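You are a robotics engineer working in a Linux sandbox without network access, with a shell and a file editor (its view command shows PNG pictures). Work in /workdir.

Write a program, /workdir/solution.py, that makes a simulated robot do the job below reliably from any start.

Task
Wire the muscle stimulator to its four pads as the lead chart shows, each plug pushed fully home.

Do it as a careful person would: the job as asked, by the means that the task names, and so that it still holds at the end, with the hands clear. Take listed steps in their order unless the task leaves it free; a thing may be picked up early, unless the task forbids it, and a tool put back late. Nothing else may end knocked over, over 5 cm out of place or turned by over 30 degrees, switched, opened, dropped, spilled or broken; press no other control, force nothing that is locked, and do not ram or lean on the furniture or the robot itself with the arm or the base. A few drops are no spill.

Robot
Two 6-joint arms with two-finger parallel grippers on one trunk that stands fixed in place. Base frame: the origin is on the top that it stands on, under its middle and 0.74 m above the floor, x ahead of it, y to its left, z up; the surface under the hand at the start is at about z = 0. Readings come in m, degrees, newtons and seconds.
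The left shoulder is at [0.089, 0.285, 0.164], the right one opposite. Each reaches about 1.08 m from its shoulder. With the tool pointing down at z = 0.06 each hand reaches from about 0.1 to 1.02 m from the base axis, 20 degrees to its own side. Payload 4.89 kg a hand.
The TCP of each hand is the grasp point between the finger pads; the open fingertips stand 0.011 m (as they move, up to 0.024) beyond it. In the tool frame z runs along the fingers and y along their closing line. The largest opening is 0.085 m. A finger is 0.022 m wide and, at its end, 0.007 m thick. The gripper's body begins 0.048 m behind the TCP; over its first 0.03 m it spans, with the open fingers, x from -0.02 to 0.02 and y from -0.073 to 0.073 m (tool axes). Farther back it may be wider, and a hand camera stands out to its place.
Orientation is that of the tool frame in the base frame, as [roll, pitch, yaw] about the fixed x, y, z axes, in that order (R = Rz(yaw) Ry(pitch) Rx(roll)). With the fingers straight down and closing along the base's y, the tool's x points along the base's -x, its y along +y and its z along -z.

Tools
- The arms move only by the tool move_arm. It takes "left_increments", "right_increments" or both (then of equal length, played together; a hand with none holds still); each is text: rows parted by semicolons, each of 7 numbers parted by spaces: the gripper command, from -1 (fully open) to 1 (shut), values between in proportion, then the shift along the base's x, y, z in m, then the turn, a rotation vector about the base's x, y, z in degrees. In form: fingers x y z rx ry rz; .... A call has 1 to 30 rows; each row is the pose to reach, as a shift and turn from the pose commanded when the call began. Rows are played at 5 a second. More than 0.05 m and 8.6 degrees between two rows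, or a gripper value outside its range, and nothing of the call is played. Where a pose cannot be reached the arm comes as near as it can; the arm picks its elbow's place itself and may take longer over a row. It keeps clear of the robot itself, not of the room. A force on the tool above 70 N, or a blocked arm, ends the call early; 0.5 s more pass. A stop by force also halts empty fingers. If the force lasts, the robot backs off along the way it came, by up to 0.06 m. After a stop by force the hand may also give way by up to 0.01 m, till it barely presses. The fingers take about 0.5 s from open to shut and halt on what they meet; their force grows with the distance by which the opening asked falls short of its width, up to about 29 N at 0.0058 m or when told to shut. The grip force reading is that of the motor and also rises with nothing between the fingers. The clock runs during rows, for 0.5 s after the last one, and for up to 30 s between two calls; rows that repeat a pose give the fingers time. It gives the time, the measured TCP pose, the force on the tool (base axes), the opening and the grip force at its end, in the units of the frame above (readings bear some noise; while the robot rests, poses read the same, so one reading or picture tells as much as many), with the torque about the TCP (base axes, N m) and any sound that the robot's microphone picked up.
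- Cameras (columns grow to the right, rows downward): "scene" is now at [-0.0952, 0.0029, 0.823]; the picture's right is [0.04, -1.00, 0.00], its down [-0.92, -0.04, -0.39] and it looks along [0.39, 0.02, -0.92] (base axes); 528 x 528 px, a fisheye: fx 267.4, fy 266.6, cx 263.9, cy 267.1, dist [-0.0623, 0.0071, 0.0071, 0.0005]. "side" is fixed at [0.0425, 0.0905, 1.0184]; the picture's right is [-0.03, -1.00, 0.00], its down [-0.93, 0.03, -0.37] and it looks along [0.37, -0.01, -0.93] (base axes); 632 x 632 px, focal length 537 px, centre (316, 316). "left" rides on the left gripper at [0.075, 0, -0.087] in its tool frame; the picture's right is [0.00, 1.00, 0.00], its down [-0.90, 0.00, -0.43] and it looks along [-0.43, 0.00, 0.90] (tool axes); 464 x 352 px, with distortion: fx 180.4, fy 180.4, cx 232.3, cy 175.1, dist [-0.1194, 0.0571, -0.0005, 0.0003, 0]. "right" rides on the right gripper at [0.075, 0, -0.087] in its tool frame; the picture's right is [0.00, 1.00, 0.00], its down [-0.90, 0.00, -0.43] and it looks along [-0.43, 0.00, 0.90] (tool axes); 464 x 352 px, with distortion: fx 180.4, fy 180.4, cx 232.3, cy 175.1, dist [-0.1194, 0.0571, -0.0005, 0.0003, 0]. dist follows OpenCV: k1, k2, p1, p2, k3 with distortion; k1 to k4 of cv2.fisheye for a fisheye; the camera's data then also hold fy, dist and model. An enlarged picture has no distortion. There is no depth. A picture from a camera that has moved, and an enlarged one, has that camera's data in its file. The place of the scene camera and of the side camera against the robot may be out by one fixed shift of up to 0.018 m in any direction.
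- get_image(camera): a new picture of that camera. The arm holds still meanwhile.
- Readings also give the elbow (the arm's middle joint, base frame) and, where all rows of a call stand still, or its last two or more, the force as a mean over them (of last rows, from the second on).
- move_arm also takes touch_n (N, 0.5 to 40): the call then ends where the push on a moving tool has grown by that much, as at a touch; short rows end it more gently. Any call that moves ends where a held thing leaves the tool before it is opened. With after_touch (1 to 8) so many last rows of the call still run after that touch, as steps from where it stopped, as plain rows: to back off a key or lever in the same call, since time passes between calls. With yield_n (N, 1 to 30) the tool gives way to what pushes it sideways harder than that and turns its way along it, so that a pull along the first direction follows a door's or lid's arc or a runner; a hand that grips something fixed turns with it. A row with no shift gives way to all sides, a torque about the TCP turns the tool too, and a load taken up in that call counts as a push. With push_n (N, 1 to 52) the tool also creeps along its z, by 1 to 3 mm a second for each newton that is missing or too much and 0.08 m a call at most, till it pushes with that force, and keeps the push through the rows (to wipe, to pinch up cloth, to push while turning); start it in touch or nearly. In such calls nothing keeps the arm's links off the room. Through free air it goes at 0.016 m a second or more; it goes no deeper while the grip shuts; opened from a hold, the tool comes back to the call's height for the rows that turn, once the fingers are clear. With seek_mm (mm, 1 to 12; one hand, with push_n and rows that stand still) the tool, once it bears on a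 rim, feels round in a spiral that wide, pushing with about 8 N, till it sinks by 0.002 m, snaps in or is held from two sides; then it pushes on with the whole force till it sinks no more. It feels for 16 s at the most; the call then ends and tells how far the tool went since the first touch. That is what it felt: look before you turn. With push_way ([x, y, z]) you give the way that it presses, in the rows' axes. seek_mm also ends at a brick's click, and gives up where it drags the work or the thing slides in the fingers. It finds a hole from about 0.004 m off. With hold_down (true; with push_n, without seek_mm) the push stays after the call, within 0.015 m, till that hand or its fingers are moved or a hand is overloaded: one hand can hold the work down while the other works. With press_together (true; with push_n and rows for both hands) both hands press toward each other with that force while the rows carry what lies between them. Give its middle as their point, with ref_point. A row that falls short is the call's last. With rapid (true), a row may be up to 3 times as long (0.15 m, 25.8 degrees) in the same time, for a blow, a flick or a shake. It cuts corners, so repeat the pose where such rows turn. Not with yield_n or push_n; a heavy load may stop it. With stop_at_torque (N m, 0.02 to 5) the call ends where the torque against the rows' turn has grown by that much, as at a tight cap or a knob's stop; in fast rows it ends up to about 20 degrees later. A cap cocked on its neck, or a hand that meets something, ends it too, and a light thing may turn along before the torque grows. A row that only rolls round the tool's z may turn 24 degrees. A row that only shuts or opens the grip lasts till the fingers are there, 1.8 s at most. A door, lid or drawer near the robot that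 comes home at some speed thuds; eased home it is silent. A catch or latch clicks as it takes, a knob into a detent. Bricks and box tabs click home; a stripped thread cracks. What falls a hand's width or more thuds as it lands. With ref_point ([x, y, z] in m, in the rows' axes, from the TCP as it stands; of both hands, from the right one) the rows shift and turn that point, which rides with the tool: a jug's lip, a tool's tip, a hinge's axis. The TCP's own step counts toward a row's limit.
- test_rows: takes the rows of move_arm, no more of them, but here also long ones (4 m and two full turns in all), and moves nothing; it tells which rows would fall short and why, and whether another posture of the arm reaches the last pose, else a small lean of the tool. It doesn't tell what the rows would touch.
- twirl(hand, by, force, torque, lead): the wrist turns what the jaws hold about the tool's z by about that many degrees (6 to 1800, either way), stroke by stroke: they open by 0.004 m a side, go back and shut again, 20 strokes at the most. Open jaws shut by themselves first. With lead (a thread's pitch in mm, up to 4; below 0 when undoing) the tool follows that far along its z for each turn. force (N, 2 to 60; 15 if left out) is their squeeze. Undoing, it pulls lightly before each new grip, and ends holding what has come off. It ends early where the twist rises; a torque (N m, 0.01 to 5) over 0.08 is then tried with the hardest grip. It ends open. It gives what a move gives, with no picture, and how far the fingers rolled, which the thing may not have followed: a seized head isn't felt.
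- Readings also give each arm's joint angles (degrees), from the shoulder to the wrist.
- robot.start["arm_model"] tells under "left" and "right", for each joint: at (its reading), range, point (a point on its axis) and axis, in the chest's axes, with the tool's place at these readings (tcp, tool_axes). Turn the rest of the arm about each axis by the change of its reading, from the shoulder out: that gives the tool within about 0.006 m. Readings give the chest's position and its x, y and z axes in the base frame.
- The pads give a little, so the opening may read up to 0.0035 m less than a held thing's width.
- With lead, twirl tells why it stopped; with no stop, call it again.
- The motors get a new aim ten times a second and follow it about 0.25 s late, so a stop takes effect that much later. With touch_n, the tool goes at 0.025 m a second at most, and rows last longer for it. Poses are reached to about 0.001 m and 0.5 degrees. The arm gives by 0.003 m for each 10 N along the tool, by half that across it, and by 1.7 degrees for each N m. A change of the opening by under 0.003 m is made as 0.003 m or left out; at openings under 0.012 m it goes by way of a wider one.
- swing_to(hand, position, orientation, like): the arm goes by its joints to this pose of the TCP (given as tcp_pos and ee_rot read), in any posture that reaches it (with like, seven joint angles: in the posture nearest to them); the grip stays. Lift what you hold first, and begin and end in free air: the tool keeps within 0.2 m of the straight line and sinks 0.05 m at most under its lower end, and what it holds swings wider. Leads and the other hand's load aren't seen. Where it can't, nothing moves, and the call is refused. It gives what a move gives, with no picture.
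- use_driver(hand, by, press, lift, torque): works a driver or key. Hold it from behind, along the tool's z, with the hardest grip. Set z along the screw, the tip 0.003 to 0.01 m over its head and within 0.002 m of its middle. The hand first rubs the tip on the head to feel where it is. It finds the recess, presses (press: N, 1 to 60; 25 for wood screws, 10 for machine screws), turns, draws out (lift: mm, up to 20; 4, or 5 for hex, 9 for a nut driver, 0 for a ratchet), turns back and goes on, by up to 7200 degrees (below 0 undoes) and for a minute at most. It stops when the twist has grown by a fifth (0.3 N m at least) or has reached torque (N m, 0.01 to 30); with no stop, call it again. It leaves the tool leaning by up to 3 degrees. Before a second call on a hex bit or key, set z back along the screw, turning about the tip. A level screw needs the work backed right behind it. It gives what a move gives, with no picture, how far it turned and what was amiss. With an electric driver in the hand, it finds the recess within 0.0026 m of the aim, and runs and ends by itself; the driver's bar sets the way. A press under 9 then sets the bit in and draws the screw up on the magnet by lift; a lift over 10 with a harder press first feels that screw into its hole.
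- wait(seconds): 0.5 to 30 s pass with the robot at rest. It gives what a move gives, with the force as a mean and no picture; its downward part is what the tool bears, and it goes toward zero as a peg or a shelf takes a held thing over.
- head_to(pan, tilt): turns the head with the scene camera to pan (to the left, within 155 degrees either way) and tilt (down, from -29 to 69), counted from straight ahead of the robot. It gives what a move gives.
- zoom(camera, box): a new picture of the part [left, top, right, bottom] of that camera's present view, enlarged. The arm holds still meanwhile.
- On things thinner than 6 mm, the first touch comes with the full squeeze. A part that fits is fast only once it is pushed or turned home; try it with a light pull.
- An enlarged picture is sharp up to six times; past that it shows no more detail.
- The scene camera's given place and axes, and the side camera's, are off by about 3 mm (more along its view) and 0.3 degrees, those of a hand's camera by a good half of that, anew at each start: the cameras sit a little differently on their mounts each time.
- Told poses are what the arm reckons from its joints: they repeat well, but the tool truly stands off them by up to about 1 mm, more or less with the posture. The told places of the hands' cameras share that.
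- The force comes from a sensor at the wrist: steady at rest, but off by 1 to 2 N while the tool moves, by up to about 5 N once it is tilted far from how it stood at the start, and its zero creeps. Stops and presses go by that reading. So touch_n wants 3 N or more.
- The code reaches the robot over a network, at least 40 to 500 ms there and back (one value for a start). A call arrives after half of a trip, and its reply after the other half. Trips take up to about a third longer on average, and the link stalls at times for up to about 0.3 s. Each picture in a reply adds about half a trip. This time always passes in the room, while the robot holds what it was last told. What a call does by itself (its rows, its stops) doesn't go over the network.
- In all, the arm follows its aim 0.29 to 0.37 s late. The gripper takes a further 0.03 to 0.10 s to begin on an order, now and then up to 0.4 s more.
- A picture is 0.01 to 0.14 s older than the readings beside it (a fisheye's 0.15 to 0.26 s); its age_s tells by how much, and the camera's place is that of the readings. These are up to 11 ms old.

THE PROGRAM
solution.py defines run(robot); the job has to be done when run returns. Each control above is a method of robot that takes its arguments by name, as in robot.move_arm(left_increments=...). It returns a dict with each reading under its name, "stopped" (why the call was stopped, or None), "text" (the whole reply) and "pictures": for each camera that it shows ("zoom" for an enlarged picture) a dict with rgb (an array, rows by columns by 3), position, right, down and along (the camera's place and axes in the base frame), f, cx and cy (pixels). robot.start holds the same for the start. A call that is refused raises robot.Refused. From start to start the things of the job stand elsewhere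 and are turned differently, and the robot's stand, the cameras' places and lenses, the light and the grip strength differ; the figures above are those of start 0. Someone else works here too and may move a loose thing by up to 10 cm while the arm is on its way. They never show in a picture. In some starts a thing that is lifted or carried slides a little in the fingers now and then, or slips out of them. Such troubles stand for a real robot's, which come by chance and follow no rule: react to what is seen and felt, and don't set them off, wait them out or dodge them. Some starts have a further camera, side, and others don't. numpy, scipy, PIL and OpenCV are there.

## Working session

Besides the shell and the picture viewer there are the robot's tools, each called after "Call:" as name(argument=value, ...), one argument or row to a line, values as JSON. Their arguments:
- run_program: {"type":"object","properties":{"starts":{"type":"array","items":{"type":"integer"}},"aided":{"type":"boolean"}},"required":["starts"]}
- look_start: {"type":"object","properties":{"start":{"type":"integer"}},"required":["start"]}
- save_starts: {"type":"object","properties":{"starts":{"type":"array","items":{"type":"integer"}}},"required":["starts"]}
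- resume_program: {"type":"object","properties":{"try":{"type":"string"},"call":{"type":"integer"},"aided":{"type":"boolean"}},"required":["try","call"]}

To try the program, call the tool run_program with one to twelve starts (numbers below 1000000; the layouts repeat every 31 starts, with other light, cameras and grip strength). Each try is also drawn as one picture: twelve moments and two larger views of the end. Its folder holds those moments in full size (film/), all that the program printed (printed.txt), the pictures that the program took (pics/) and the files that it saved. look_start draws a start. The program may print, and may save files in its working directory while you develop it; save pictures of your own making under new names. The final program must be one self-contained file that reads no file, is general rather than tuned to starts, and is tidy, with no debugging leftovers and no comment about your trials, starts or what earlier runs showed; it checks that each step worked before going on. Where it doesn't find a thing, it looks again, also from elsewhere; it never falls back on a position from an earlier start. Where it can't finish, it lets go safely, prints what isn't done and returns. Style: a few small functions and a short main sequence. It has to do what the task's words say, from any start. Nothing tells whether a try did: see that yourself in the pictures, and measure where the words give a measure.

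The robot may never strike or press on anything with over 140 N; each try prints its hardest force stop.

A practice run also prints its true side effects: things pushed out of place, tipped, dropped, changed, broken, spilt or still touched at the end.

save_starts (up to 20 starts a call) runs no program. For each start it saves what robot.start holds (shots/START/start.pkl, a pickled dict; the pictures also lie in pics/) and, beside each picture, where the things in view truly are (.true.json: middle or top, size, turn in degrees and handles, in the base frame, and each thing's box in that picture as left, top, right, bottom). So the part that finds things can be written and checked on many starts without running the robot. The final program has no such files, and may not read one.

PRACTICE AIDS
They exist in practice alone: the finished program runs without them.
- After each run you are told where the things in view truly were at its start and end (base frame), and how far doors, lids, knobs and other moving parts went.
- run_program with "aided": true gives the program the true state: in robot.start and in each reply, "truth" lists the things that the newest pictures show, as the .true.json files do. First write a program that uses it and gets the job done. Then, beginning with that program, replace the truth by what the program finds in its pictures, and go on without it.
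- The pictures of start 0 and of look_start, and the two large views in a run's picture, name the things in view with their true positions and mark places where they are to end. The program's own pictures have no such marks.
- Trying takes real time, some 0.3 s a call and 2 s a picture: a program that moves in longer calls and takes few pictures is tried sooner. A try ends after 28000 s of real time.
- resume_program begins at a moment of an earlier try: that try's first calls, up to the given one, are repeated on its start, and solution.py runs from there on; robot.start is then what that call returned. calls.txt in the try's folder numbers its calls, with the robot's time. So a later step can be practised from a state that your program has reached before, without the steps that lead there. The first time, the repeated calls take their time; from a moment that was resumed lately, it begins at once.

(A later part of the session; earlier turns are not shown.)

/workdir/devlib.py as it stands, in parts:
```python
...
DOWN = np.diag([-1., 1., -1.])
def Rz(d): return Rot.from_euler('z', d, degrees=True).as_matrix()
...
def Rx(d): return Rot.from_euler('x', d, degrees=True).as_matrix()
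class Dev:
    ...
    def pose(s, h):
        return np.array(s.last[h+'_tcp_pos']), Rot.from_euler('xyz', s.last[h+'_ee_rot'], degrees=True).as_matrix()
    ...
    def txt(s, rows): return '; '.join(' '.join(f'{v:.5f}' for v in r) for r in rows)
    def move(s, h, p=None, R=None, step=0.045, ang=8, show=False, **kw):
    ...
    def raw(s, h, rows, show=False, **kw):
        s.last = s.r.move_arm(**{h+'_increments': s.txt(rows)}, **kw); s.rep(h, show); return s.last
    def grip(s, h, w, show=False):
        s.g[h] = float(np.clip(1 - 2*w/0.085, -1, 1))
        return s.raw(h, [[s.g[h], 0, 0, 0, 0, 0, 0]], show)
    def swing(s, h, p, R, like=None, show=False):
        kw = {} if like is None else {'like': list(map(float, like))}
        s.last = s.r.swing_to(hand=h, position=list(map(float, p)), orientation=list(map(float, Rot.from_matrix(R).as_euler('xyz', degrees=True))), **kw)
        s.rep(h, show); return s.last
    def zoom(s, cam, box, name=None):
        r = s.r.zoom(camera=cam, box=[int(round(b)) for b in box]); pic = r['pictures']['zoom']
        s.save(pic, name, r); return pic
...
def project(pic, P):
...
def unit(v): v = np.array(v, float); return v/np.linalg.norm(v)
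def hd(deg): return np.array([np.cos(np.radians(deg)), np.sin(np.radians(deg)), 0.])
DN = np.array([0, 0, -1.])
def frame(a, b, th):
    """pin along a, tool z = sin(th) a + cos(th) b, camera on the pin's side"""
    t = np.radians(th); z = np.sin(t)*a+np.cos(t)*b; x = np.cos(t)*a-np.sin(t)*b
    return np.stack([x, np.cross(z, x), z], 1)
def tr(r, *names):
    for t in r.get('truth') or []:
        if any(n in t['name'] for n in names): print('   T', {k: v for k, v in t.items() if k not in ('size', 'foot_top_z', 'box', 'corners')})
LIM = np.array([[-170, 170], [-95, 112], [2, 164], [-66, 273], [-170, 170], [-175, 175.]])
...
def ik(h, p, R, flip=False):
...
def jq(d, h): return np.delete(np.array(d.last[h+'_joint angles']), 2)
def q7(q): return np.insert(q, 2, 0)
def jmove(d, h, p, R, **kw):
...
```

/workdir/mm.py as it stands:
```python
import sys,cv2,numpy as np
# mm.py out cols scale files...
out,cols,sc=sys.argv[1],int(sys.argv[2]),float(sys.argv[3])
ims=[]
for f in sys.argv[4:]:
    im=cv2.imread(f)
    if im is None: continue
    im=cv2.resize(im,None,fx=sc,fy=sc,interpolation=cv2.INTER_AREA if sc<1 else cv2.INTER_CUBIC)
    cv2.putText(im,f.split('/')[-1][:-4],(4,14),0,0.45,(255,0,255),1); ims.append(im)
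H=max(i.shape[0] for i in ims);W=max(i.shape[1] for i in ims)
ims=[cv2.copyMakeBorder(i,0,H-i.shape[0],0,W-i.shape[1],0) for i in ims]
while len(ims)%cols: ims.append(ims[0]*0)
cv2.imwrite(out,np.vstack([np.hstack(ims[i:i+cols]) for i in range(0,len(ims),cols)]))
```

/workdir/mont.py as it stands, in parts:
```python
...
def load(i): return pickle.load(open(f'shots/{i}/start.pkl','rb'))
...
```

Call:
resume_program(
  try="004_start0",
  call=27,
  aided=true,
)

```text
start 0: the program ran to its end; ended at 74 s after 35 calls; force stops 0; side effects: stim red lead b is still touched; picture: runs/006_start0/film.png
truly, at the start (base frame, m): red lead middle [0.336, -0.224, 0.004]; red plug middle [0.204, -0.156, 0.006], turned -102.0 degrees; red plug middle [0.191, -0.2, 0.006], turned -96.0 degrees; blue lead middle [0.369, -0.201, 0.003]; blue plug middle [0.235, -0.242, 0.006], turned -51.0 degrees; blue plug middle [0.243, -0.296, 0.006], turned -70.0 degrees; yellow lead middle [0.317, 0.358, 0.002]; yellow plug middle [0.168, 0.355, 0.006], turned -79.0 degrees; yellow plug middle [0.177, 0.309, 0.006], turned -79.0 degrees; green lead middle [0.437, 0.442, 0.003]; green plug middle [0.29, 0.415, 0.006], turned -70.0 degrees; green plug middle [0.307, 0.37, 0.006], turned -73.0 degrees; lead chart middle [0.585, -0.091, 0.089], turned -85.0 degrees; muscle stimulator middle [0.37, 0.195, 0.037], turned -82.0 degrees; leaflet middle [0.881, -0.23, 0.133], turned 90.0 degrees
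truly, at the end (base frame, m): red lead middle [0.257, 0.173, 0.037]; red plug middle [0.161, 0.132, 0.04], turned -19.0 degrees; red plug middle [0.298, 0.252, 0.039], turned 86.0 degrees; blue lead middle [0.368, -0.201, 0.002]; blue plug middle [0.233, -0.24, 0.006], turned -46.0 degrees; blue plug middle [0.244, -0.296, 0.006], turned -67.0 degrees; yellow lead middle [0.317, 0.358, 0.002]; yellow plug middle [0.168, 0.355, 0.006], turned -79.0 degrees; yellow plug middle [0.177, 0.309, 0.006], turned -79.0 degrees; green lead middle [0.437, 0.442, 0.003]; green plug middle [0.29, 0.415, 0.006], turned -70.0 degrees; green plug middle [0.307, 0.37, 0.006], turned -73.0 degrees; muscle stimulator middle [0.38, 0.197, 0.037], turned -88.0 degrees; pad board middle [0.195, 0.085, 0.014], turned -93.0 degrees; lead chart middle [0.585, -0.091, 0.089], turned -85.0 degrees
0.2763, 0.2481, 0.0559] [-179.8, 0.1, 8.4] F [-6.0, -0.3, 0.7] T [-0.09, 0.09, 0.0] w 0.0118 28.7 q [61.0, 36.9, 0.0, 84.8, 121.8, 89.8, -127.4] None
0.003111582943386879
right 63.4 [0.2765, 0.2482, 0.0559] [-179.9, 0.3, 8.2] F [-11.6, -4.1, 2.5] T [-0.13, 0.11, -0.08] w 0.0118 29.2 q [60.9, 37.0, 0.0, 84.6, 121.4, 89.7, -127.3] None
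0.0033235538672312347
right 64.5 [0.2781, 0.2491, 0.0562] [-179.8, 0.4, 8.4] F [-13.2, -2.7, 2.6] T [-0.06, 0.12, -0.03] w 0.0118 29.0 q [60.8, 37.1, 0.0, 84.4, 121.4, 89.6, -127.5] None
0.005033238568081794
right 65.7 [0.2804, 0.2492, 0.0564] [-179.7, 0.4, 8.5] F [-14.2, -0.3, 2.7] T [-0.06, 0.09, 0.06] w 0.0118 29.0 q [60.6, 37.2, 0.0, 84.2, 121.4, 89.5, -127.9] None
0.007324772436283385
right 66.9 [0.2812, 0.2495, 0.0558] [-179.7, 0.4, 8.5] F [-15.5, -1.3, 3.7] T [-0.05, 0.1, 0.04] w 0.0118 28.5 q [60.6, 37.3, 0.0, 84.1, 121.4, 89.5, -127.9] None
0.008158738821564683
right 68.0 [0.2835, 0.2499, 0.0564] [-179.7, 0.4, 8.5] F [-14.4, -0.2, 2.7] T [-0.09, 0.15, 0.05] w 0.0118 28.8 q [60.4, 37.4, 0.0, 83.9, 121.2, 89.5, -128.1] None
0.010492024620054292
right 69.2 [0.2876, 0.2505, 0.0558] [-179.7, 0.3, 8.5] F [-10.5, -0.3, 2.3] T [-0.05, 0.13, 0.04] w 0.0118 29.0 q [60.2, 37.6, 0.0, 83.5, 121.2, 89.6, -128.3] None
0.014635627562470815
right 70.4 [0.2892, 0.251, 0.0561] [-179.7, 0.2, 8.5] F [-10.7, -0.1, 2.8] T [-0.06, 0.05, 0.04] w 0.0118 28.9 q [60.1, 37.7, 0.0, 83.4, 121.1, 89.6, -128.4] None
0.016289643022937353
right 71.5 [0.2905, 0.2516, 0.0558] [-179.6, 0.3, 8.6] F [-11.2, 1.6, 2.2] T [-0.04, 0.09, 0.09] w 0.0118 28.9 q [60.0, 37.8, 0.0, 83.2, 121.1, 89.6, -128.6] None
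0.017660495372877397
right 72.7 [0.2937, 0.2514, 0.056] [-179.7, 0.3, 8.6] F [-10.7, 1.4, 2.4] T [-0.1, 0.08, 0.08] w 0.0118 29.0 q [59.8, 37.9, 0.0, 83.0, 121.0, 89.6, -128.8] None
0.02080151857265845
   T {'name': 'red lead', 'centre': [0.257, 0.173, 0.037], 'top_z': 0.092}
   T {'name': 'red plug', 'centre': [0.161, 0.132, 0.04], 'yaw': -19.0, 'tilt': 0}
   T {'name': 'red plug', 'centre': [0.298, 0.252, 0.039], 'yaw': 86.0, 'tilt': 97}
   T {'name': 'muscle stimulator', 'centre': [0.38, 0.197, 0.037], 'yaw': -88.0, 'tilt': 0}
   T {'name': 'red lead', 'centre': [0.257, 0.173, 0.037], 'top_z': 0.092}
   T {'name': 'red plug', 'centre': [0.161, 0.132, 0.04], 'yaw': -19.0, 'tilt': 0}
   T {'name': 'red plug', 'centre': [0.298, 0.252, 0.039], 'yaw': 86.0, 'tilt': 97}
   T {'name': 'muscle stimulator', 'centre': [0.38, 0.197, 0.037], 'yaw': -88.0, 'tilt': 0}
```

```bash
cd /workdir; grep -v '^0\.\|^-0' runs/006_start0/printed.txt | head -32| cut -c1-170; python3 mm.py v/m.png 4 0.8 runs/006_start0/c[0-46].png
```

```text
right 33.6 [0.1508, 0.1143, 0.054] [179.9, 45.0, -120.2] F [0.7, -0.2, 0.0] T [-0.01, 0.02, 0.06] w 0.0296 0.1 q [68.9, 28.6, 0.0, 138.5, 211.7, 96.3, 6.5] None
right 35.0 [0.1333, 0.0831, 0.0821] [-180.0, 44.0, -120.1] F [0.2, 0.3, -0.6] T [0.0, -0.07, -0.01] w 0.0296 0.0 q [69.8, 20.2, 0.0, 143.1, 207.0, 96.9, 7.2] None
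right 36.7 [0.1328, 0.084, 0.2396] [-179.8, 44.9, -119.9] F [0.7, 0.3, -0.7] T [0.01, -0.03, 0.02] w 0.0296 0.0 q [70.0, -6.3, 0.0, 135.1, 173.1, 97.2, 7.1] None
right 39.7 [0.3001, -0.1198, 0.2198] [179.7, 0.2, 179.9] F [0.0, 0.5, -0.2] T [-0.09, 0.01, 0.02] w 0.0296 0.0 q [30.8, -16.1, 0.0, 122.5, 106.8, 89.9, 30.9] None
   T {'name': 'red lead', 'centre': [0.246, 0.021, 0.038], 'top_z': 0.095}
   T {'name': 'red plug', 'centre': [0.161, 0.132, 0.04], 'yaw': -19.0, 'tilt': 0}
   T {'name': 'red plug', 'centre': [0.188, -0.184, 0.006], 'yaw': -14.0, 'tilt': 90}
   T {'name': 'pad board', 'centre': [0.195, 0.085, 0.014], 'yaw': -93.0, 'tilt': 0}
right 43.2 [0.1884, -0.1815, 0.0855] [-179.8, -0.2, -104.1] F [0.7, 0.6, 0.4] T [-0.08, 0.1, 0.02] w 0.0296 0.0 q [32.3, -26.7, 0.0, 150.1, 123.4, 90.3, -43.6] None
right 45.1 [0.1891, -0.1813, 0.0244] [179.8, 0.1, -104.2] F [0.5, 0.3, 0.2] T [-0.02, 0.06, 0.02] w 0.0296 0.1 q [31.9, -14.3, 0.0, 156.4, 142.0, 89.8, -44.0] None
right 46.5 [0.189, -0.1812, 0.0249] [179.9, 0.2, -104.2] F [0.3, 0.5, 1.1] T [-0.05, 0.01, 0.01] w 0.0118 28.7 q [31.9, -14.5, 0.0, 156.5, 142.1, 89.8, -43.9] None
[0.029  0.0002 0.0188] [ 1.     -0.0035 -0.0035]
right 49.4 [0.1891, -0.1809, 0.1749] [-179.9, 0.0, -103.8] F [0.4, 0.8, -0.5] T [-0.12, 0.06, 0.01] w 0.0118 28.9 q [32.2, -35.0, 0.0, 139.1, 104.1, 90.1, -44.1] None
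right 53.3 [0.2082, 0.2392, 0.1557] [179.8, 0.0, 7.9] F [0.1, 0.6, 0.1] T [-0.09, 0.0, 0.01] w 0.0118 29.1 q [66.0, 27.7, 0.0, 83.5, 111.0, 90.1, -121.9] None
right 54.5 [0.2081, 0.2393, 0.1335] [179.8, 0.0, 7.8] F [0.2, 0.3, 0.2] T [-0.04, 0.02, 0.03] w 0.0118 29.0 q [65.9, 28.9, 0.0, 85.2, 114.0, 90.1, -121.8] None
right 56.6 [0.2732, 0.2478, 0.0562] [-179.7, 0.0, 8.3] F [0.2, 0.5, 0.2] T [-0.06, 0.04, 0.01] w 0.0118 28.7 q [61.2, 36.7, 0.0, 85.2, 122.1, 89.9, -127.1] None
   T {'name': 'red lead', 'centre': [0.25, 0.176, 0.037], 'top_z': 0.092}
   T {'name': 'red plug', 'centre': [0.161, 0.132, 0.04], 'yaw': -19.0, 'tilt': 0}
   T {'name': 'red plug', 'centre': [0.278, 0.249, 0.039], 'yaw': 86.0, 'tilt': 96}
   T {'name': 'muscle stimulator', 'centre': [0.37, 0.195, 0.037], 'yaw': -82.0, 'tilt': 0}
right 59.9 [0.2749, 0.2479, 0.0556] [-179.8, -0.1, 8.3] F [-0.4, 0.4, 0.0] T [-0.04, -0.05, 0.01] w 0.0118 28.7 q [61.1, 36.8, 0.0, 85.0, 122.1, 89.9, -127.2] None
right 61.1 [0.2762, 0.2481, 0.0558] [-179.8, 0.0, 8.3] F [-2.5, 0.7, 0.4] T [-0.13, 0.03, 0.01] w 0.0118 28.7 q [61.0, 36.9, 0.0, 84.9, 122.0, 89.9, -127.3] None
right 62.2 [0.2763, 0.2481, 0.0559] [-179.8, 0.1, 8.4] F [-6.0, -0.3, 0.7] T [-0.09, 0.09, 0.0] w 0.0118 28.7 q [61.0, 36.9, 0.0, 84.8, 121.8, 89.8, -127.4] None
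right 63.4 [0.2765, 0.2482, 0.0559] [-179.9, 0.3, 8.2] F [-11.6, -4.1, 2.5] T [-0.13, 0.11, -0.08] w 0.0118 29.2 q [60.9, 37.0, 0.0, 84.6, 121.4, 89.7, -127.3] None
right 64.5 [0.2781, 0.2491, 0.0562] [-179.8, 0.4, 8.4] F [-13.2, -2.7, 2.6] T [-0.06, 0.12, -0.03] w 0.0118 29.0 q [60.8, 37.1, 0.0, 84.4, 121.4, 89.6, -127.5] None
right 65.7 [0.2804, 0.2492, 0.0564] [-179.7, 0.4, 8.5] F [-14.2, -0.3, 2.7] T [-0.06, 0.09, 0.06] w 0.0118 29.0 q [60.6, 37.2, 0.0, 84.2, 121.4, 89.5, -127.9] None
right 66.9 [0.2812, 0.2495, 0.0558] [-179.7, 0.4, 8.5] F [-15.5, -1.3, 3.7] T [-0.05, 0.1, 0.04] w 0.0118 28.5 q [60.6, 37.3, 0.0, 84.1, 121.4, 89.5, -127.9] None
right 68.0 [0.2835, 0.2499, 0.0564] [-179.7, 0.4, 8.5] F [-14.4, -0.2, 2.7] T [-0.09, 0.15, 0.05] w 0.0118 28.8 q [60.4, 37.4, 0.0, 83.9, 121.2, 89.5, -128.1] None
right 69.2 [0.2876, 0.2505, 0.0558] [-179.7, 0.3, 8.5] F [-10.5, -0.3, 2.3] T [-0.05, 0.13, 0.04] w 0.0118 29.0 q [60.2, 37.6, 0.0, 83.5, 121.2, 89.6, -128.3] None
right 70.4 [0.2892, 0.251, 0.0561] [-179.7, 0.2, 8.5] F [-10.7, -0.1, 2.8] T [-0.06, 0.05, 0.04] w 0.0118 28.9 q [60.1, 37.7, 0.0, 83.4, 121.1, 89.6, -128.4] None
right 71.5 [0.2905, 0.2516, 0.0558] [-179.6, 0.3, 8.6] F [-11.2, 1.6, 2.2] T [-0.04, 0.09, 0.09] w 0.0118 28.9 q [60.0, 37.8, 0.0, 83.2, 121.1, 89.6, -128.6] None
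right 72.7 [0.2937, 0.2514, 0.056] [-179.7, 0.3, 8.6] F [-10.7, 1.4, 2.4] T [-0.1, 0.08, 0.08] w 0.0118 29.0 q [59.8, 37.9, 0.0, 83.0, 121.0, 89.6, -128.8] None
```

View /workdir/v/m.png

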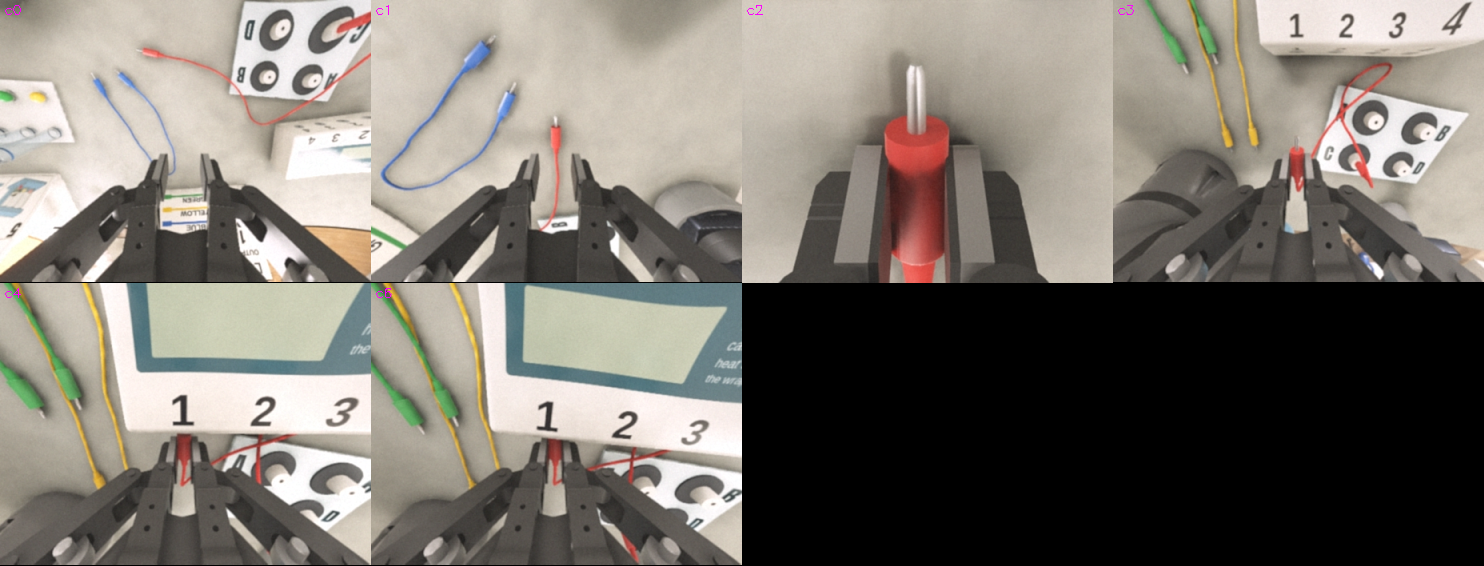

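```bash
cd /workdir; cat > t1.py <<'E'
import re
def run(robot):
    d = Dev(robot); rng = np.random.default_rng(1); out = []
    for h in ('left', 'right'): d.grip(h, 0.012)
    d.move('right', [0.45, -0.3, 0.35], DOWN)
    def probe(h, tgt):
        p, R = d.pose(h)
        t = robot.test_rows(**{h+'_increments': d.txt([[d.g[h], *(np.array(tgt)-p), 0, 0, 0]])})['text']
        out.append(dict(h=h, p=p, R=R, tgt=np.array(tgt), ql=jq(d, 'left'), qr=jq(d, 'right'), text=t))
    for flip in (False, True):
        for yaw, roll, th in [(0, 0, 0), (0, 0, -15), (0, 25, 0), (0, -25, 0), (150, 0, 0), (90, 0, 0), (-90, 0, 0), (-140, 0, 40), (-70, 0, 40)]:
            R = frame(hd(yaw), Rz(yaw)@Rx(roll)@DN, th); p = np.array([0.40, 0.42, 0.2])
            q = ik('left', p, R, flip)
            if q is None or (q < LIM[:, 0]).any() or (q > LIM[:, 1]).any(): print('no', flip, yaw, roll, th, q); continue
            try:
                d.swing('left', p+[0, 0, 0.1], R, q7(q)); d.move('left', p, R)
            except robot.Refused as e: print(e); continue
            for tgt in [(0.1, 0.42, 0.0), (0.1, 0.42, 0.2), (0.1, 0.25, 0.02), (0.0, 0.62, 0.02), (0.2, 0.42, -0.0), (0.0, 0.0, 0.05), (-0.05, 0.1, 0.3)]: probe('left', tgt)
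            d.move('left', p+[0, 0, 0.1], R)
    pickle.dump(out, open('probe.pkl', 'wb'))
E
cat devlib.py t1.py > solution.py
```

```text
(no output)
```

Call:
run_program(
  starts=[0],
  aided=true,
)

```text
start 0: the program ran to its end; ended at 104 s after 113 calls; force stops 0; side effects: none; picture: runs/007_start0/film.png
truly, at the start (base frame, m): red lead middle [0.336, -0.224, 0.004]; red plug middle [0.204, -0.156, 0.006], turned -102.0 degrees; red plug middle [0.191, -0.2, 0.006], turned -96.0 degrees; blue lead middle [0.369, -0.201, 0.003]; blue plug middle [0.235, -0.242, 0.006], turned -51.0 degrees; blue plug middle [0.243, -0.296, 0.006], turned -70.0 degrees; yellow lead middle [0.317, 0.358, 0.002]; yellow plug middle [0.168, 0.355, 0.006], turned -79.0 degrees; yellow plug middle [0.177, 0.309, 0.006], turned -79.0 degrees; green lead middle [0.437, 0.442, 0.003]; green plug middle [0.29, 0.415, 0.006], turned -70.0 degrees; green plug middle [0.307, 0.37, 0.006], turned -73.0 degrees; lead chart middle [0.585, -0.091, 0.089], turned -85.0 degrees; muscle stimulator middle [0.37, 0.195, 0.037], turned -82.0 degrees; leaflet middle [0.881, -0.23, 0.133], turned 90.0 degrees
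truly, at the end (base frame, m): red lead middle [0.336, -0.224, 0.004]; red plug middle [0.204, -0.156, 0.006], turned -102.0 degrees; red plug middle [0.191, -0.2, 0.006], turned -96.0 degrees; blue lead middle [0.369, -0.201, 0.003]; blue plug middle [0.235, -0.242, 0.006], turned -51.0 degrees; blue plug middle [0.243, -0.296, 0.006], turned -70.0 degrees; yellow lead middle [0.317, 0.358, 0.002]; yellow plug middle [0.168, 0.355, 0.006], turned -79.0 degrees; yellow plug middle [0.177, 0.309, 0.006], turned -79.0 degrees; green lead middle [0.437, 0.442, 0.003]; green plug middle [0.29, 0.415, 0.006], turned -70.0 degrees; green plug middle [0.307, 0.37, 0.006], turned -73.0 degrees; clear tube middle [0.345, -0.425, 0.064], turned 180.0 degrees; clear tube middle [0.345, -0.485, 0.064], turned 180.0 degrees; lead chart middle [0.585, -0.091, 0.089], turned -85.0 degrees; clear tube middle [0.345, -0.545, 0.064], turned 180.0 degrees
nd): the arm was blocked (forearm on something outside); the commanded pose is now the measured one
left 77.6 [0.3967, 0.4001, 0.2835] [179.2, -39.1, -128.7] F [-0.5, 0.1, 0.3] T [0.03, -0.08, 0.07] w 0.0118 0.0 q [-30.1, -5.7, 0.0, 103.8, 60.7, 77.6, 16.7] stopped in row 3 (left hand): the arm was blocked (forearm on something outside); the commanded pose is now the measured one
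left 81.4 [0.3969, 0.3985, 0.2834] [179.1, -39.0, -126.9] F [-2.1, 0.0, 0.5] T [0.03, -0.25, 0.16] w 0.0118 0.0 q [-30.4, -6.2, 0.0, 104.2, 60.9, 76.8, 17.9] stopped in row 2 (left hand): the arm was blocked (forearm on something outside); the commanded pose is now the measured one
no True 0 0 0 [-23.211    6.4847 105.1115 -68.4038 -90.     -23.211 ]
no True 0 0 -15 [-19.4393  16.3858  98.1016 280.3071 -94.9414 -18.8243]
left 85.6 [0.3998, 0.4197, 0.3] [-154.9, 0.0, -0.2] F [1.1, 0.2, 1.9] T [-0.14, 0.12, 0.05] w 0.0118 0.1 q [-5.3, -22.3, 0.0, 118.5, 98.8, 114.9, 173.9] None
left 87.4 [0.3998, 0.4199, 0.1995] [-154.9, 0.2, 0.2] F [0.2, 0.3, 2.1] T [-0.16, 0.01, 0.02] w 0.0118 0.0 q [-5.4, -17.9, 0.0, 131.0, 115.3, 115.0, 174.2] None
left 91.5 [0.3996, 0.4202, 0.3004] [-155.3, -0.3, 0.1] F [0.2, 0.2, 0.9] T [-0.07, 0.02, 0.0] w 0.0118 0.0 q [-5.7, -22.5, 0.0, 118.6, 98.9, 114.5, 173.9] None
no True 0 -25 0 [-38.915   11.0962 107.8694 282.6392 -70.8022 -41.6944]
no True 150 0 0 [-23.211    6.4847 105.1115 -68.4038 -90.     126.789 ]
no True 90 0 0 [-23.211    6.4847 105.1115 -68.4038 -90.      66.789 ]
no True -90 0 0 [ -23.211     6.4847  105.1115  -68.4038  -90.     -113.211 ]
left 98.9 [0.5005, 0.319, 0.4292] [89.6, -9.2, 49.0] F [-0.1, -0.2, -2.9] T [-0.41, -0.25, 0.04] w 0.0118 0.0 q [-43.1, -8.4, 0.0, 139.2, 224.8, 5.9, -95.4] stopped (left hand): the arm was blocked (forearm on something outside); the commanded pose is now the measured one
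left 100.1 [0.4967, 0.3177, 0.4318] [89.0, -9.9, 48.1] F [-0.7, -0.2, -2.3] T [-0.37, -0.19, 0.08] w 0.0118 0.0 q [-43.6, -6.3, 0.0, 137.2, 233.7, 4.5, -87.1] stopped in row 2 (left hand): the arm was blocked (forearm on something outside); the commanded pose is now the measured one
left 103.7 [0.4955, 0.3161, 0.4316] [88.9, -10.0, 48.0] F [0.8, 0.2, -2.5] T [-0.38, -0.21, -0.08] w 0.0118 0.0 q [-43.5, -6.3, 0.0, 137.1, 234.6, 4.4, -86.2] stopped in row 2 (left hand): the arm was blocked (forearm on something outside); the commanded pose is now the measured one
no True -70 0 40 [ -51.6067    9.8184  117.5001  283.5805  -56.8084 -128.775 ]
```

```bash
cd /workdir; cat > fitc.py <<'E'
from devlib import *
import re,sys
def segd(a,b,c,d):
    t=np.linspace(0,1,41)[:,None]; P=a+(b-a)*t; e=d-c
    s=np.clip((P-c)@e/max(e@e,1e-9),0,1)[:,None]; return np.linalg.norm(P-c-s*e,axis=1).min()
def caps(h,q):
    q1,q2,q4,q5,q6,q7=np.radians(q)
    er=np.array([np.cos(q1),np.sin(q1),0]); el=np.array([-er[1],er[0],0]); ez=np.array([0,0,1.])
    S=np.array([0.06,-0.42,0.164]); ua=np.sin(q2)*er+np.cos(q2)*ez; fa=np.sin(q2+q4)*er+np.cos(q2+q4)*ez
    E=S+0.425*ua; W1=E+0.392*fa
    ph=q2+q4-q5; u=np.cos(ph)*er-np.sin(ph)*ez; w=-np.sin(ph)*er-np.cos(ph)*ez
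    W2=W1+0.134*el; W3=W2+0.1*u; z=np.sin(q6)*w+np.cos(q6)*el; x=-u*np.cos(q7)-np.cross(z,u)*np.sin(q7); y=np.cross(z,x); p=W3+0.242*z
    C={'base':(S-0.164*ez,S-0.1*ez,0.075),'sh':(S-0.1*ez,S+0.02*ez,0.06),'sh2':(S+0.038*el,S+0.158*el,0.06),'ua':(S+0.138*el,S+0.138*el+0.4*ua,0.05),
       'el':(E+0.027*el,E+0.147*el,0.055),'fa':(E+0.007*el+0.01*fa,E+0.007*el+0.39*fa,0.038),'w1':(W1-0.013*el,W1+0.127*el,0.04),'w2':(W2-0.01*u,W2+0.11*u,0.04),
       'w3':(W3-0.02*z,W3+0.1*z,0.04),'gb':(W3+0.1*z,p-0.09*z,0.04),'kn':(p-0.06*z-0.05*y,p-0.06*z+0.05*y,0.02),'fi':(p-0.05*z,p+0.012*z,0.015),'cam':(p-0.1*z+0.08*x,p-0.1*z+0.081*x,0.02)}
    M=np.array([1,-1 if h=='left' else 1,1.])
    return {k:(a*M,b*M,r) for k,(a,b,r) in C.items()}
if __name__=='__main__':
  for o in pickle.load(open(sys.argv[1],'rb')):
    m=re.search(r'row 1: (.*?); short by ([\d.]+) m and ([\d.]+)',o['text'])
    if not m: print('ok',o['tgt'],o['text'][:60]); continue
    d=unit(o['tgt']-o['p']); p=o['tgt']-d*float(m[2]); h=o['h']; q0=o['q'+h[0]]
    q=ik(h,p,o['R'],q0[4]<0)
    if q is None: print('noik',m[1]); continue
    C=caps(h,q); L=[]
    for a in ['w1','w2','w3','gb','kn','fi','cam','fa']:
        for b in ['base','sh','sh2','ua']+(['fa'] if a in('gb','kn','fi','cam','w3') else []):
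            if a=='fa' and b=='ua': continue
            L.append((round(segd(*C[a][:2],*C[b][:2])-C[a][2]-C[b][2],3),a,b))
    L.sort(); print(m[1][-22:],m[3],p.round(3),q.round(0),[(float(a),b,c) for a,b,c in L[:2]],'ANO' if 'another' in o['text'] else '')
E
python3 fitc.py runs/007_start0/probe.pkl | cut -c1-170
```

```text
 meet the robot's body 0.0 [0.252 0.42  0.101] [-44. -55. 154.  99.  90. 136.] [(0.024, 'kn', 'sh2'), (0.038, 'kn', 'ua')] 
 meet the robot's body 0.0 [0.231 0.42  0.2  ] [-51. -62. 140.  78.  90. 129.] [(0.035, 'fi', 'sh2'), (0.038, 'kn', 'sh2')] 
 meet the robot's body 0.0 [0.23  0.324 0.098] [-14. -53. 155. 101.  90. 166.] [(0.045, 'gb', 'sh2'), (0.053, 'kn', 'sh2')] 
 meet the robot's body 0.0 [0.242 0.499 0.129] [-66. -53. 150.  97.  90. 115.] [(0.025, 'kn', 'sh2'), (0.036, 'kn', 'ua')] ANO
 meet the robot's body 0.0 [0.267 0.42  0.066] [-40. -45. 158. 113.  90. 140.] [(0.038, 'w1', 'sh'), (0.041, 'fa', 'sh')] 
(1 is at the shoulder) 0.0 [0.289 0.304 0.158] [ -5. -37. 142. 104.  90. 176.] [(0.085, 'w3', 'fa'), (0.113, 'gb', 'fa')] 
(1 is at the shoulder) 0.0 [0.23  0.299 0.238] [ -5. -51. 134.  83.  90. 176.] [(0.085, 'w3', 'fa'), (0.096, 'fi', 'sh2')] ANO
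 meet the robot's body 0.0 [0.214 0.42  0.076] [-38. -43. 155.  99.  99. 143.] [(0.027, 'kn', 'sh2'), (0.037, 'kn', 'ua')] 
 meet the robot's body 0.0 [0.192 0.42  0.2  ] [-43. -54. 138.  73. 100. 138.] [(0.022, 'fi', 'sh2'), (0.039, 'kn', 'sh2')] 
 meet the robot's body 0.0 [0.189 0.301 0.074] [ -5. -40. 153.  98.  91. 175.] [(0.043, 'gb', 'sh2'), (0.054, 'gb', 'ua')] 
 meet the robot's body 0.0 [0.168 0.536 0.096] [-74. -48. 155. 102. 105. 106.] [(0.018, 'kn', 'sh2'), (0.034, 'kn', 'ua')] ANO
 meet the robot's body 0.0 [0.23 0.42 0.03] [-35. -29. 159. 117.  99. 146.] [(0.039, 'w1', 'sh'), (0.041, 'fa', 'sh')] ANO
(1 is at the shoulder) 0.0 [0.292 0.307 0.16 ] [ -4. -25. 134.  94.  91. 176.] [(0.085, 'w3', 'fa'), (0.112, 'gb', 'fa')] 
(1 is at the shoulder) 0.0 [0.231 0.3   0.238] [ -4. -38. 128.  75.  91. 176.] [(0.085, 'w3', 'fa'), (0.097, 'fi', 'sh2')] ANO
 meet the robot's body 0.0 [0.246 0.42  0.097] [-10. -44. 158. 120. 114. 168.] [(0.039, 'w1', 'sh'), (0.041, 'fa', 'sh')] 
 meet the robot's body 0.0 [0.162 0.42  0.2  ] [-24. -77. 146.  80. 113. 154.] [(0.015, 'kn', 'sh2'), (0.024, 'fi', 'sh2')] 
(1 is at the shoulder) 1.0 [0.373 0.405 0.184] [ -3. -21. 135. 116. 115. 176.] [(0.076, 'w3', 'fa'), (0.083, 'gb', 'fa')] ANO
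 meet the robot's body 0.0 [0.244 0.498 0.13 ] [-39. -56. 158. 118. 109. 138.] [(0.04, 'w1', 'sh'), (0.042, 'fa', 'sh')] 
 meet the robot's body 0.0 [0.274 0.42  0.074] [ -9. -29. 159. 134. 115. 170.] [(0.039, 'w1', 'sh'), (0.041, 'fa', 'sh')] 
(1 is at the shoulder) 0.0 [0.389 0.409 0.196] [ -4. -19. 132. 115. 115. 176.] [(0.076, 'w3', 'fa'), (0.083, 'gb', 'fa')] 
(1 is at the shoulder) 0.0 [0.382 0.408 0.204] [ -4. -21. 132. 113. 115. 176.] [(0.076, 'w3', 'fa'), (0.083, 'gb', 'fa')] 
 meet the robot's body 0.0 [0.27  0.42  0.113] [-61. -40. 148.  85.  78. 117.] [(0.015, 'kn', 'sh2'), (0.034, 'kn', 'ua')] 
 meet the robot's body 0.0 [0.266 0.42  0.2  ] [-62. -44. 136.  69.  79. 116.] [(0.024, 'fi', 'sh2'), (0.041, 'fi', 'ua')] 
 meet the robot's body 0.0 [0.275 0.349 0.125] [-46. -46. 148.  83.  73. 131.] [(0.029, 'kn', 'sh2'), (0.034, 'gb', 'sh2')] 
 meet the robot's body 0.0 [0.232 0.504 0.124] [-79. -35. 144.  84.  85. 100.] [(0.022, 'kn', 'sh2'), (0.034, 'kn', 'ua')] ANO
 meet the robot's body 0.0 [0.272 0.42  0.072] [-60. -35. 153.  96.  78. 117.] [(0.017, 'kn', 'sh2'), (0.036, 'kn', 'ua')] 
 meet the robot's body 0.0 [0.246 0.258 0.142] [-25. -55. 149.  83.  68. 152.] [(0.034, 'gb', 'sh2'), (0.042, 'kn', 'sh2')] 
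 meet the robot's body 0.0 [0.236 0.304 0.236] [-44. -58. 134.  58.  73. 133.] [(0.015, 'fi', 'sh2'), (0.038, 'fi', 'ua')] ANO
 meet the robot's body 0.0 [0.264 0.42  0.109] [-41. -51. 153. 102.  90. -71.] [(0.027, 'kn', 'sh2'), (0.037, 'kn', 'ua')] 
 meet the robot's body 0.0 [0.233 0.42  0.2  ] [-51. -62. 140.  79.  90. -81.] [(0.033, 'kn', 'sh2'), (0.037, 'fi', 'sh2')] 
 meet the robot's body 0.0 [0.228 0.323 0.097] [-13. -54. 155. 101.  90. -43.] [(0.008, 'cam', 'sh2'), (0.027, 'kn', 'sh2')] 
 meet the robot's body 0.0 [0.244 0.498 0.13 ] [-65. -53. 150.  97.  90. -95.] [(0.022, 'kn', 'sh2'), (0.032, 'kn', 'ua')] ANO
 meet the robot's body 0.0 [0.268 0.42  0.068] [-40. -45. 158. 113.  90. -70.] [(0.038, 'kn', 'sh2'), (0.039, 'w1', 'sh')] 
 meet the robot's body 0.0 [0.053 0.055 0.07 ] [ 70.  -5. 140. 135.  90.  40.] [(0.085, 'w3', 'fa'), (0.113, 'gb', 'fa')] 
ok [-0.05  0.1   0.3 ] every row is in reach
 meet the robot's body 0.0 [0.25 0.42 0.1 ] [ -45.  -56.  155.   99.   90. -134.] [(0.019, 'kn', 'sh2'), (0.036, 'kn', 'ua')] 
 meet the robot's body 0.0 [0.231 0.42  0.2  ] [ -51.  -63.  140.   78.   90. -141.] [(0.035, 'fi', 'sh2'), (0.042, 'kn', 'sh2')] 
 meet the robot's body 0.0 [0.244 0.332 0.107] [ -15.  -50.  153.  103.   90. -105.] [(0.026, 'kn', 'sh2'), (0.038, 'kn', 'ua')] 
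 meet the robot's body 0.0 [0.241 0.499 0.129] [ -66.  -54.  150.   96.   90. -156.] [(0.048, 'kn', 'sh2'), (0.056, 'gb', 'sh2')] ANO
 meet the robot's body 0.0 [0.268 0.42  0.068] [ -40.  -45.  158.  113.   90. -130.] [(0.039, 'w1', 'sh'), (0.041, 'fa', 'sh')] 
 meet the robot's body 0.0 [0.049 0.051 0.068] [ 71.  -4. 139. 135.  90. -19.] [(0.085, 'w3', 'fa'), (0.113, 'gb', 'fa')] 
ok [-0.05  0.1   0.3 ] every row is in reach
 meet the robot's body 0.0 [0.252 0.42  0.102] [-44. -55. 154.  99.  90.  46.] [(0.016, 'cam', 'sh2'), (0.022, 'kn', 'sh2')] 
 meet the robot's body 0.0 [0.231 0.42  0.2  ] [-52. -63. 140.  78.  90.  38.] [(0.034, 'fi', 'sh2'), (0.042, 'kn', 'sh2')] 
 meet the robot's body 0.0 [0.244 0.332 0.107] [-15. -51. 153. 102.  90.  74.] [(0.026, 'kn', 'sh2'), (0.037, 'kn', 'ua')] 
 meet the robot's body 0.0 [0.246 0.497 0.131] [-64. -53. 150.  97.  90.  26.] [(0.023, 'cam', 'sh2'), (0.037, 'cam', 'ua')] ANO
 meet the robot's body 0.0 [0.268 0.42  0.068] [-40. -45. 158. 113.  90.  50.] [(0.033, 'cam', 'sh2'), (0.039, 'w1', 'sh')] 
 meet the robot's body 0.0 [0.049 0.051 0.068] [ 70.  -4. 140. 135.  90. 160.] [(0.085, 'w3', 'fa'), (0.114, 'gb', 'fa')] 
 meet the robot's body 0.0 [-0.042  0.106  0.298] [ 84. -27. 117.  91.  90. 174.] [(0.085, 'w3', 'fa'), (0.113, 'gb', 'fa')] 
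 meet the robot's body 0.0 [0.199 0.415 0.094] [-49. -25. 146.  84.  96.  -6.] [(0.023, 'cam', 'sh2'), (0.035, 'cam', 'ua')] 
 meet the robot's body 0.0 [0.2   0.415 0.228] [-49. -33. 129.  58.  96.  -6.] [(0.022, 'fi', 'sh2'), (0.037, 'fi', 'ua')] 
 meet the robot's body 0.0 [0.224 0.315 0.13 ] [-27. -26. 141.  77.  82.  12.] [(0.028, 'fi', 'sh2'), (0.042, 'fi', 'ua')] 
ok [0.   0.62 0.02] every row is in reach
 meet the robot's body 0.0 [0.211 0.419 0.016] [-48.  -8. 152. 106.  95.  -5.] [(0.021, 'cam', 'sh2'), (0.033, 'cam', 'ua')] 
 meet the robot's body 0.0 [0.043 0.044 0.075] [ 44. -11. 152. 136.  52.  83.] [(0.076, 'w3', 'fa'), (0.083, 'w2', 'ua')] 
ok [-0.05  0.1   0.3 ] every row is in reach
 meet the robot's body 0.0 [0.208 0.413 0.104] [-54. -26. 145.  80.  92.  -2.] [(0.027, 'cam', 'sh2'), (0.027, 'fi', 'sh2')] 
 meet the robot's body 0.0 [0.214 0.412 0.232] [-53. -32. 128.  57.  92.  -1.] [(0.024, 'fi', 'sh2'), (0.035, 'fi', 'ua')] 
 meet the robot's body 0.0 [0.242 0.322 0.146] [-32. -28. 139.  74.  79.  15.] [(0.026, 'fi', 'sh2'), (0.043, 'fi', 'ua')] 
ok [0.   0.62 0.02] every row is in reach
 meet the robot's body 0.0 [0.224 0.418 0.035] [-51. -11. 150. 100.  91.  -0.] [(0.021, 'cam', 'sh2'), (0.031, 'cam', 'ua')] 
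 meet the robot's body 0.0 [0.042 0.042 0.075] [ 44. -11. 157. 149.  51.  96.] [(0.054, 'w2', 'ua'), (0.056, 'w1', 'sh')] 
ok [-0.05  0.1   0.3 ] every row is in reach
 meet the robot's body 0.0 [0.244 0.42  0.096] [-10. -43. 158. 120. 115. 169.] [(0.039, 'w1', 'sh'), (0.041, 'fa', 'sh')] 
 meet the robot's body 0.0 [0.162 0.42  0.2  ] [-22. -75. 146.  80. 113. 156.] [(0.017, 'kn', 'sh2'), (0.025, 'fi', 'sh2')] 
(1 is at the shoulder) 0.0 [0.38  0.409 0.188] [ -4. -20. 134. 115. 115. 176.] [(0.076, 'w3', 'fa'), (0.083, 'gb', 'fa')] ANO
 meet the robot's body 0.0 [0.241 0.499 0.128] [-39. -56. 158. 118. 109. 138.] [(0.039, 'w1', 'sh'), (0.041, 'fa', 'sh')] 
 meet the robot's body 0.0 [0.273 0.42  0.073] [ -9. -29. 159. 134. 115. 171.] [(0.04, 'w1', 'sh'), (0.042, 'fa', 'sh')] 
(1 is at the shoulder) 0.0 [0.39  0.41  0.196] [ -4. -19. 132. 115. 115. 176.] [(0.076, 'w3', 'fa'), (0.083, 'gb', 'fa')] 
(1 is at the shoulder) 1.0 [0.382 0.407 0.203] [ -3. -21. 132. 112. 115. 177.] [(0.076, 'w3', 'fa'), (0.083, 'gb', 'fa')] 
(1 is at the shoulder) 0.0 [0.48  0.322 0.414] [-48.  -3. 127. 282.   1. -31.] [(0.031, 'w3', 'fa'), (0.125, 'w2', 'ua')] 
(1 is at the shoulder) 0.0 [0.478 0.322 0.421] [-48.  -6. 122. -64.   1. -10.] [(0.038, 'w3', 'fa'), (0.134, 'w2', 'ua')] 
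(1 is at the shoulder) 0.0 [0.471 0.313 0.405] [-48.  -5. 127. -71.   1. -24.] [(0.034, 'w3', 'fa'), (0.117, 'w2', 'ua')] 
pose from this posture 0.0 [0.485 0.325 0.422] [-47.  -3. 131. 264.   1. -53.] [(0.029, 'w3', 'fa'), (0.132, 'w2', 'ua')] ANO
(1 is at the shoulder) 0.0 [0.48  0.323 0.408] [-48.  -4. 125. -69.   1. -20.] [(0.035, 'w3', 'fa'), (0.126, 'w2', 'ua')] 
(1 is at the shoulder) 0.0 [0.444 0.284 0.391] [-48. -11. 132. -64.   1. -15.] [(0.038, 'w3', 'fa'), (0.096, 'w2', 'ua')] 
(1 is at the shoulder) 0.0 [0.461 0.304 0.423] [-48. -10. 124. -64.   1.  -8.] [(0.038, 'w3', 'fa'), (0.125, 'w2', 'ua')] 
```

```bash
cd /workdir; cat > t1.py <<'E'
def run(robot):
    d = Dev(robot); h = 'right'
    d.grip(h, 0.03)
    p, R = d.pose(h)
    d.move(h, p-0.05*R[:, 2], R)
    d.move(h, p-0.05*R[:, 2]+[0, 0, 0.15], R)
    d.move(h, [0.3, -0.12, 0.22], DOWN)
    def plug(name=None):
        r = robot.get_image(camera='right')
        t = [t for t in r['truth'] if t['name'] == 'red plug' and t['tilt'] > 60][0]
        p, R = d.pose(h); el = np.radians(t['tilt']-90); a = hd(t['yaw']-90)*np.cos(el)+[0, 0, np.sin(el)]
        print('   PLUG', t['centre'], t['yaw'], t['tilt'], 'in tool', R.T@(t['centre']-p), R.T@a)
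        if name:
            u, v = project(r['pictures']['right'], t['centre'])[0]; d.zoom(h, [u-50, v-42, u+50, v+34], name)
        return np.array(t['centre']), a
    c, a = plug(); body = c-0.002*a
    th = 0; R = frame(a, DN, th)
    p = body-0.003*a; p[2] = 0.0250
    d.g[h] = 1-2*0.028/0.085
    d.move(h, p+[0, 0, 0.06], R)
    d.move(h, p, R); plug()
    d.grip(h, 0); plug('c1')
    p1, R1 = d.pose(h)
    d.move(h, p1+[0, 0, 0.02], R); plug('c2')
    d.move(h, p1+[0, 0, 0.15], R); plug('c3')
    n = hd(8); hole = np.array([0.37, 0.195, 0.037])-0.055*n+0.022*hd(98)
    R2 = frame(n, DN, th); tipT = np.array([0.031, 0, 0.019])
    jmove(d, h, hole-0.02*n+[0, 0, 0.1]-R2@tipT, R2); plug('c4')
    d.move(h, hole-0.02*n-R2@tipT, R2); c, a = plug('c5')
    p, R = d.pose(h); tipT = R.T@(c+0.026*a-p); fix = Rot.align_vectors([n], [a])[0].as_matrix(); R2 = fix@R
    d.move(h, hole-0.004*n-R2@tipT, R2); c, a = plug('c6')
    p0 = d.pose(h)[0]
    for k in range(14):
        r = d.raw(h, [[1, *(0.002*n), 0, 0, 0]]); print((d.pose(h)[0]-p0)@n)
        if r['right_wrist_force'][0] < -25: break
    plug()
    d.grip(h, 0.025); plug()
    d.move(h, d.pose(h)[0]+[0, 0, 0.1]); plug()
    tr(d.r.get_image(camera='scene'), 'red', 'stim');  tr(d.r.get_image(camera='right'), 'red', 'stim')
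E
cat devlib.py t1.py > solution.py
```

```text
(no output)
```

Call:
resume_program(
  try="004_start0",
  call=27,
  aided=true,
)

```text
start 0: the program ran to its end; ended at 85 s after 47 calls; force stops 0; side effects: none; picture: runs/008_start0/film.png
truly, at the start (base frame, m): red lead middle [0.336, -0.224, 0.004]; red plug middle [0.204, -0.156, 0.006], turned -102.0 degrees; red plug middle [0.191, -0.2, 0.006], turned -96.0 degrees; blue lead middle [0.369, -0.201, 0.003]; blue plug middle [0.235, -0.242, 0.006], turned -51.0 degrees; blue plug middle [0.243, -0.296, 0.006], turned -70.0 degrees; yellow lead middle [0.317, 0.358, 0.002]; yellow plug middle [0.168, 0.355, 0.006], turned -79.0 degrees; yellow plug middle [0.177, 0.309, 0.006], turned -79.0 degrees; green lead middle [0.437, 0.442, 0.003]; green plug middle [0.29, 0.415, 0.006], turned -70.0 degrees; green plug middle [0.307, 0.37, 0.006], turned -73.0 degrees; lead chart middle [0.585, -0.091, 0.089], turned -85.0 degrees; muscle stimulator middle [0.37, 0.195, 0.037], turned -82.0 degrees; leaflet middle [0.881, -0.23, 0.133], turned 90.0 degrees
truly, at the end (base frame, m): red lead middle [0.248, 0.139, 0.03]; red plug middle [0.161, 0.132, 0.04], turned -19.0 degrees; red plug middle [0.308, 0.209, 0.036], turned 98.0 degrees; blue lead middle [0.368, -0.201, 0.002]; blue plug middle [0.233, -0.24, 0.006], turned -46.0 degrees; blue plug middle [0.244, -0.296, 0.006], turned -67.0 degrees; yellow lead middle [0.317, 0.358, 0.002]; yellow plug middle [0.168, 0.355, 0.006], turned -79.0 degrees; yellow plug middle [0.177, 0.309, 0.006], turned -79.0 degrees; green lead middle [0.437, 0.442, 0.003]; green plug middle [0.29, 0.415, 0.006], turned -70.0 degrees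; green plug middle [0.307, 0.37, 0.006], turned -73.0 degrees; muscle stimulator middle [0.377, 0.195, 0.037], turned -83.0 degrees; pad board middle [0.195, 0.085, 0.014], turned -93.0 degrees; lead chart middle [0.585, -0.091, 0.089], turned -85.0 degrees
, -3.1] T [-0.1, 0.28, 0.07] w 0.0118 28.8 q [58.0, 33.0, 0.0, 91.6, 124.3, 89.4, -130.3] None
0.012613339494699652
right 72.7 [0.291, 0.2057, 0.055] [-179.9, 0.7, 8.2] F [-11.6, -0.4, -0.3] T [-0.14, 0.26, 0.03] w 0.0118 28.7 q [57.9, 33.1, 0.0, 91.5, 124.2, 89.4, -130.3] None
0.01347674613637501
right 73.9 [0.2945, 0.2067, 0.0547] [-179.9, 0.6, 8.1] F [-8.1, -0.9, -2.1] T [-0.06, 0.17, 0.01] w 0.0118 28.6 q [57.7, 33.3, 0.0, 91.2, 124.1, 89.5, -130.4] None
0.017081857477930576
right 75.0 [0.296, 0.2068, 0.0548] [-179.9, 0.6, 8.2] F [-8.3, 1.2, -3.7] T [-0.06, 0.23, 0.05] w 0.0118 28.6 q [57.6, 33.3, 0.0, 91.1, 124.1, 89.4, -130.6] None
0.01858117689113894
right 76.2 [0.2969, 0.2072, 0.0549] [-179.8, 0.8, 8.2] F [-12.8, 1.4, -3.1] T [-0.07, 0.26, 0.03] w 0.0118 28.9 q [57.5, 33.4, 0.0, 90.9, 124.0, 89.3, -130.7] None
0.01952808739339039
right 77.4 [0.2988, 0.2078, 0.0548] [-179.8, 0.7, 8.2] F [-12.9, 1.4, -1.2] T [-0.04, 0.26, 0.01] w 0.0118 28.8 q [57.4, 33.5, 0.0, 90.7, 124.0, 89.3, -130.8] None
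0.021493100584575427
right 78.5 [0.3025, 0.2078, 0.055] [-179.8, 0.6, 8.1] F [-7.2, 2.5, -6.1] T [-0.06, 0.22, 0.02] w 0.0118 28.8 q [57.2, 33.7, 0.0, 90.4, 123.9, 89.4, -130.9] None
0.02515709243891922
   PLUG [0.308, 0.209, 0.036] 99.0 89 in tool [ 0.0058 -0.0003  0.0189] [ 0.9999 -0.0157  0.007 ]
right 80.9 [0.3025, 0.2079, 0.055] [-179.8, 0.6, 8.0] F [0.1, 0.4, 0.2] T [-0.07, 0.02, 0.01] w 0.0255 0.0 q [57.2, 33.7, 0.0, 90.4, 123.9, 89.4, -130.8] None
   PLUG [0.308, 0.209, 0.036] 98.0 90 in tool [ 0.0058 -0.0003  0.0189] [ 0.9999 -0.     -0.0105]
right 83.0 [0.3057, 0.2076, 0.1565] [-179.9, 0.1, 8.0] F [-0.1, 0.6, -0.3] T [-0.08, -0.01, 0.0] w 0.0255 0.1 q [57.1, 27.3, 0.0, 84.1, 111.5, 89.9, -130.9] None
   PLUG [0.308, 0.209, 0.036] 98.0 90 in tool [ 0.0027 -0.0009  0.1205] [ 1.     -0.     -0.0017]
   T {'name': 'red lead', 'centre': [0.248, 0.139, 0.03], 'top_z': 0.086}
   T {'name': 'red plug', 'centre': [0.161, 0.132, 0.04], 'yaw': -19.0, 'tilt': 0}
   T {'name': 'red plug', 'centre': [0.308, 0.209, 0.036], 'yaw': 98.0, 'tilt': 90}
   T {'name': 'muscle stimulator', 'centre': [0.377, 0.195, 0.037], 'yaw': -83.0, 'tilt': 0}
   T {'name': 'red lead', 'centre': [0.248, 0.139, 0.03], 'top_z': 0.086}
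   T {'name': 'red plug', 'centre': [0.161, 0.132, 0.04], 'yaw': -19.0, 'tilt': 0}
   T {'name': 'red plug', 'centre': [0.308, 0.209, 0.036], 'yaw': 98.0, 'tilt': 90}
   T {'name': 'muscle stimulator', 'centre': [0.377, 0.195, 0.037], 'yaw': -83.0, 'tilt': 0}
```

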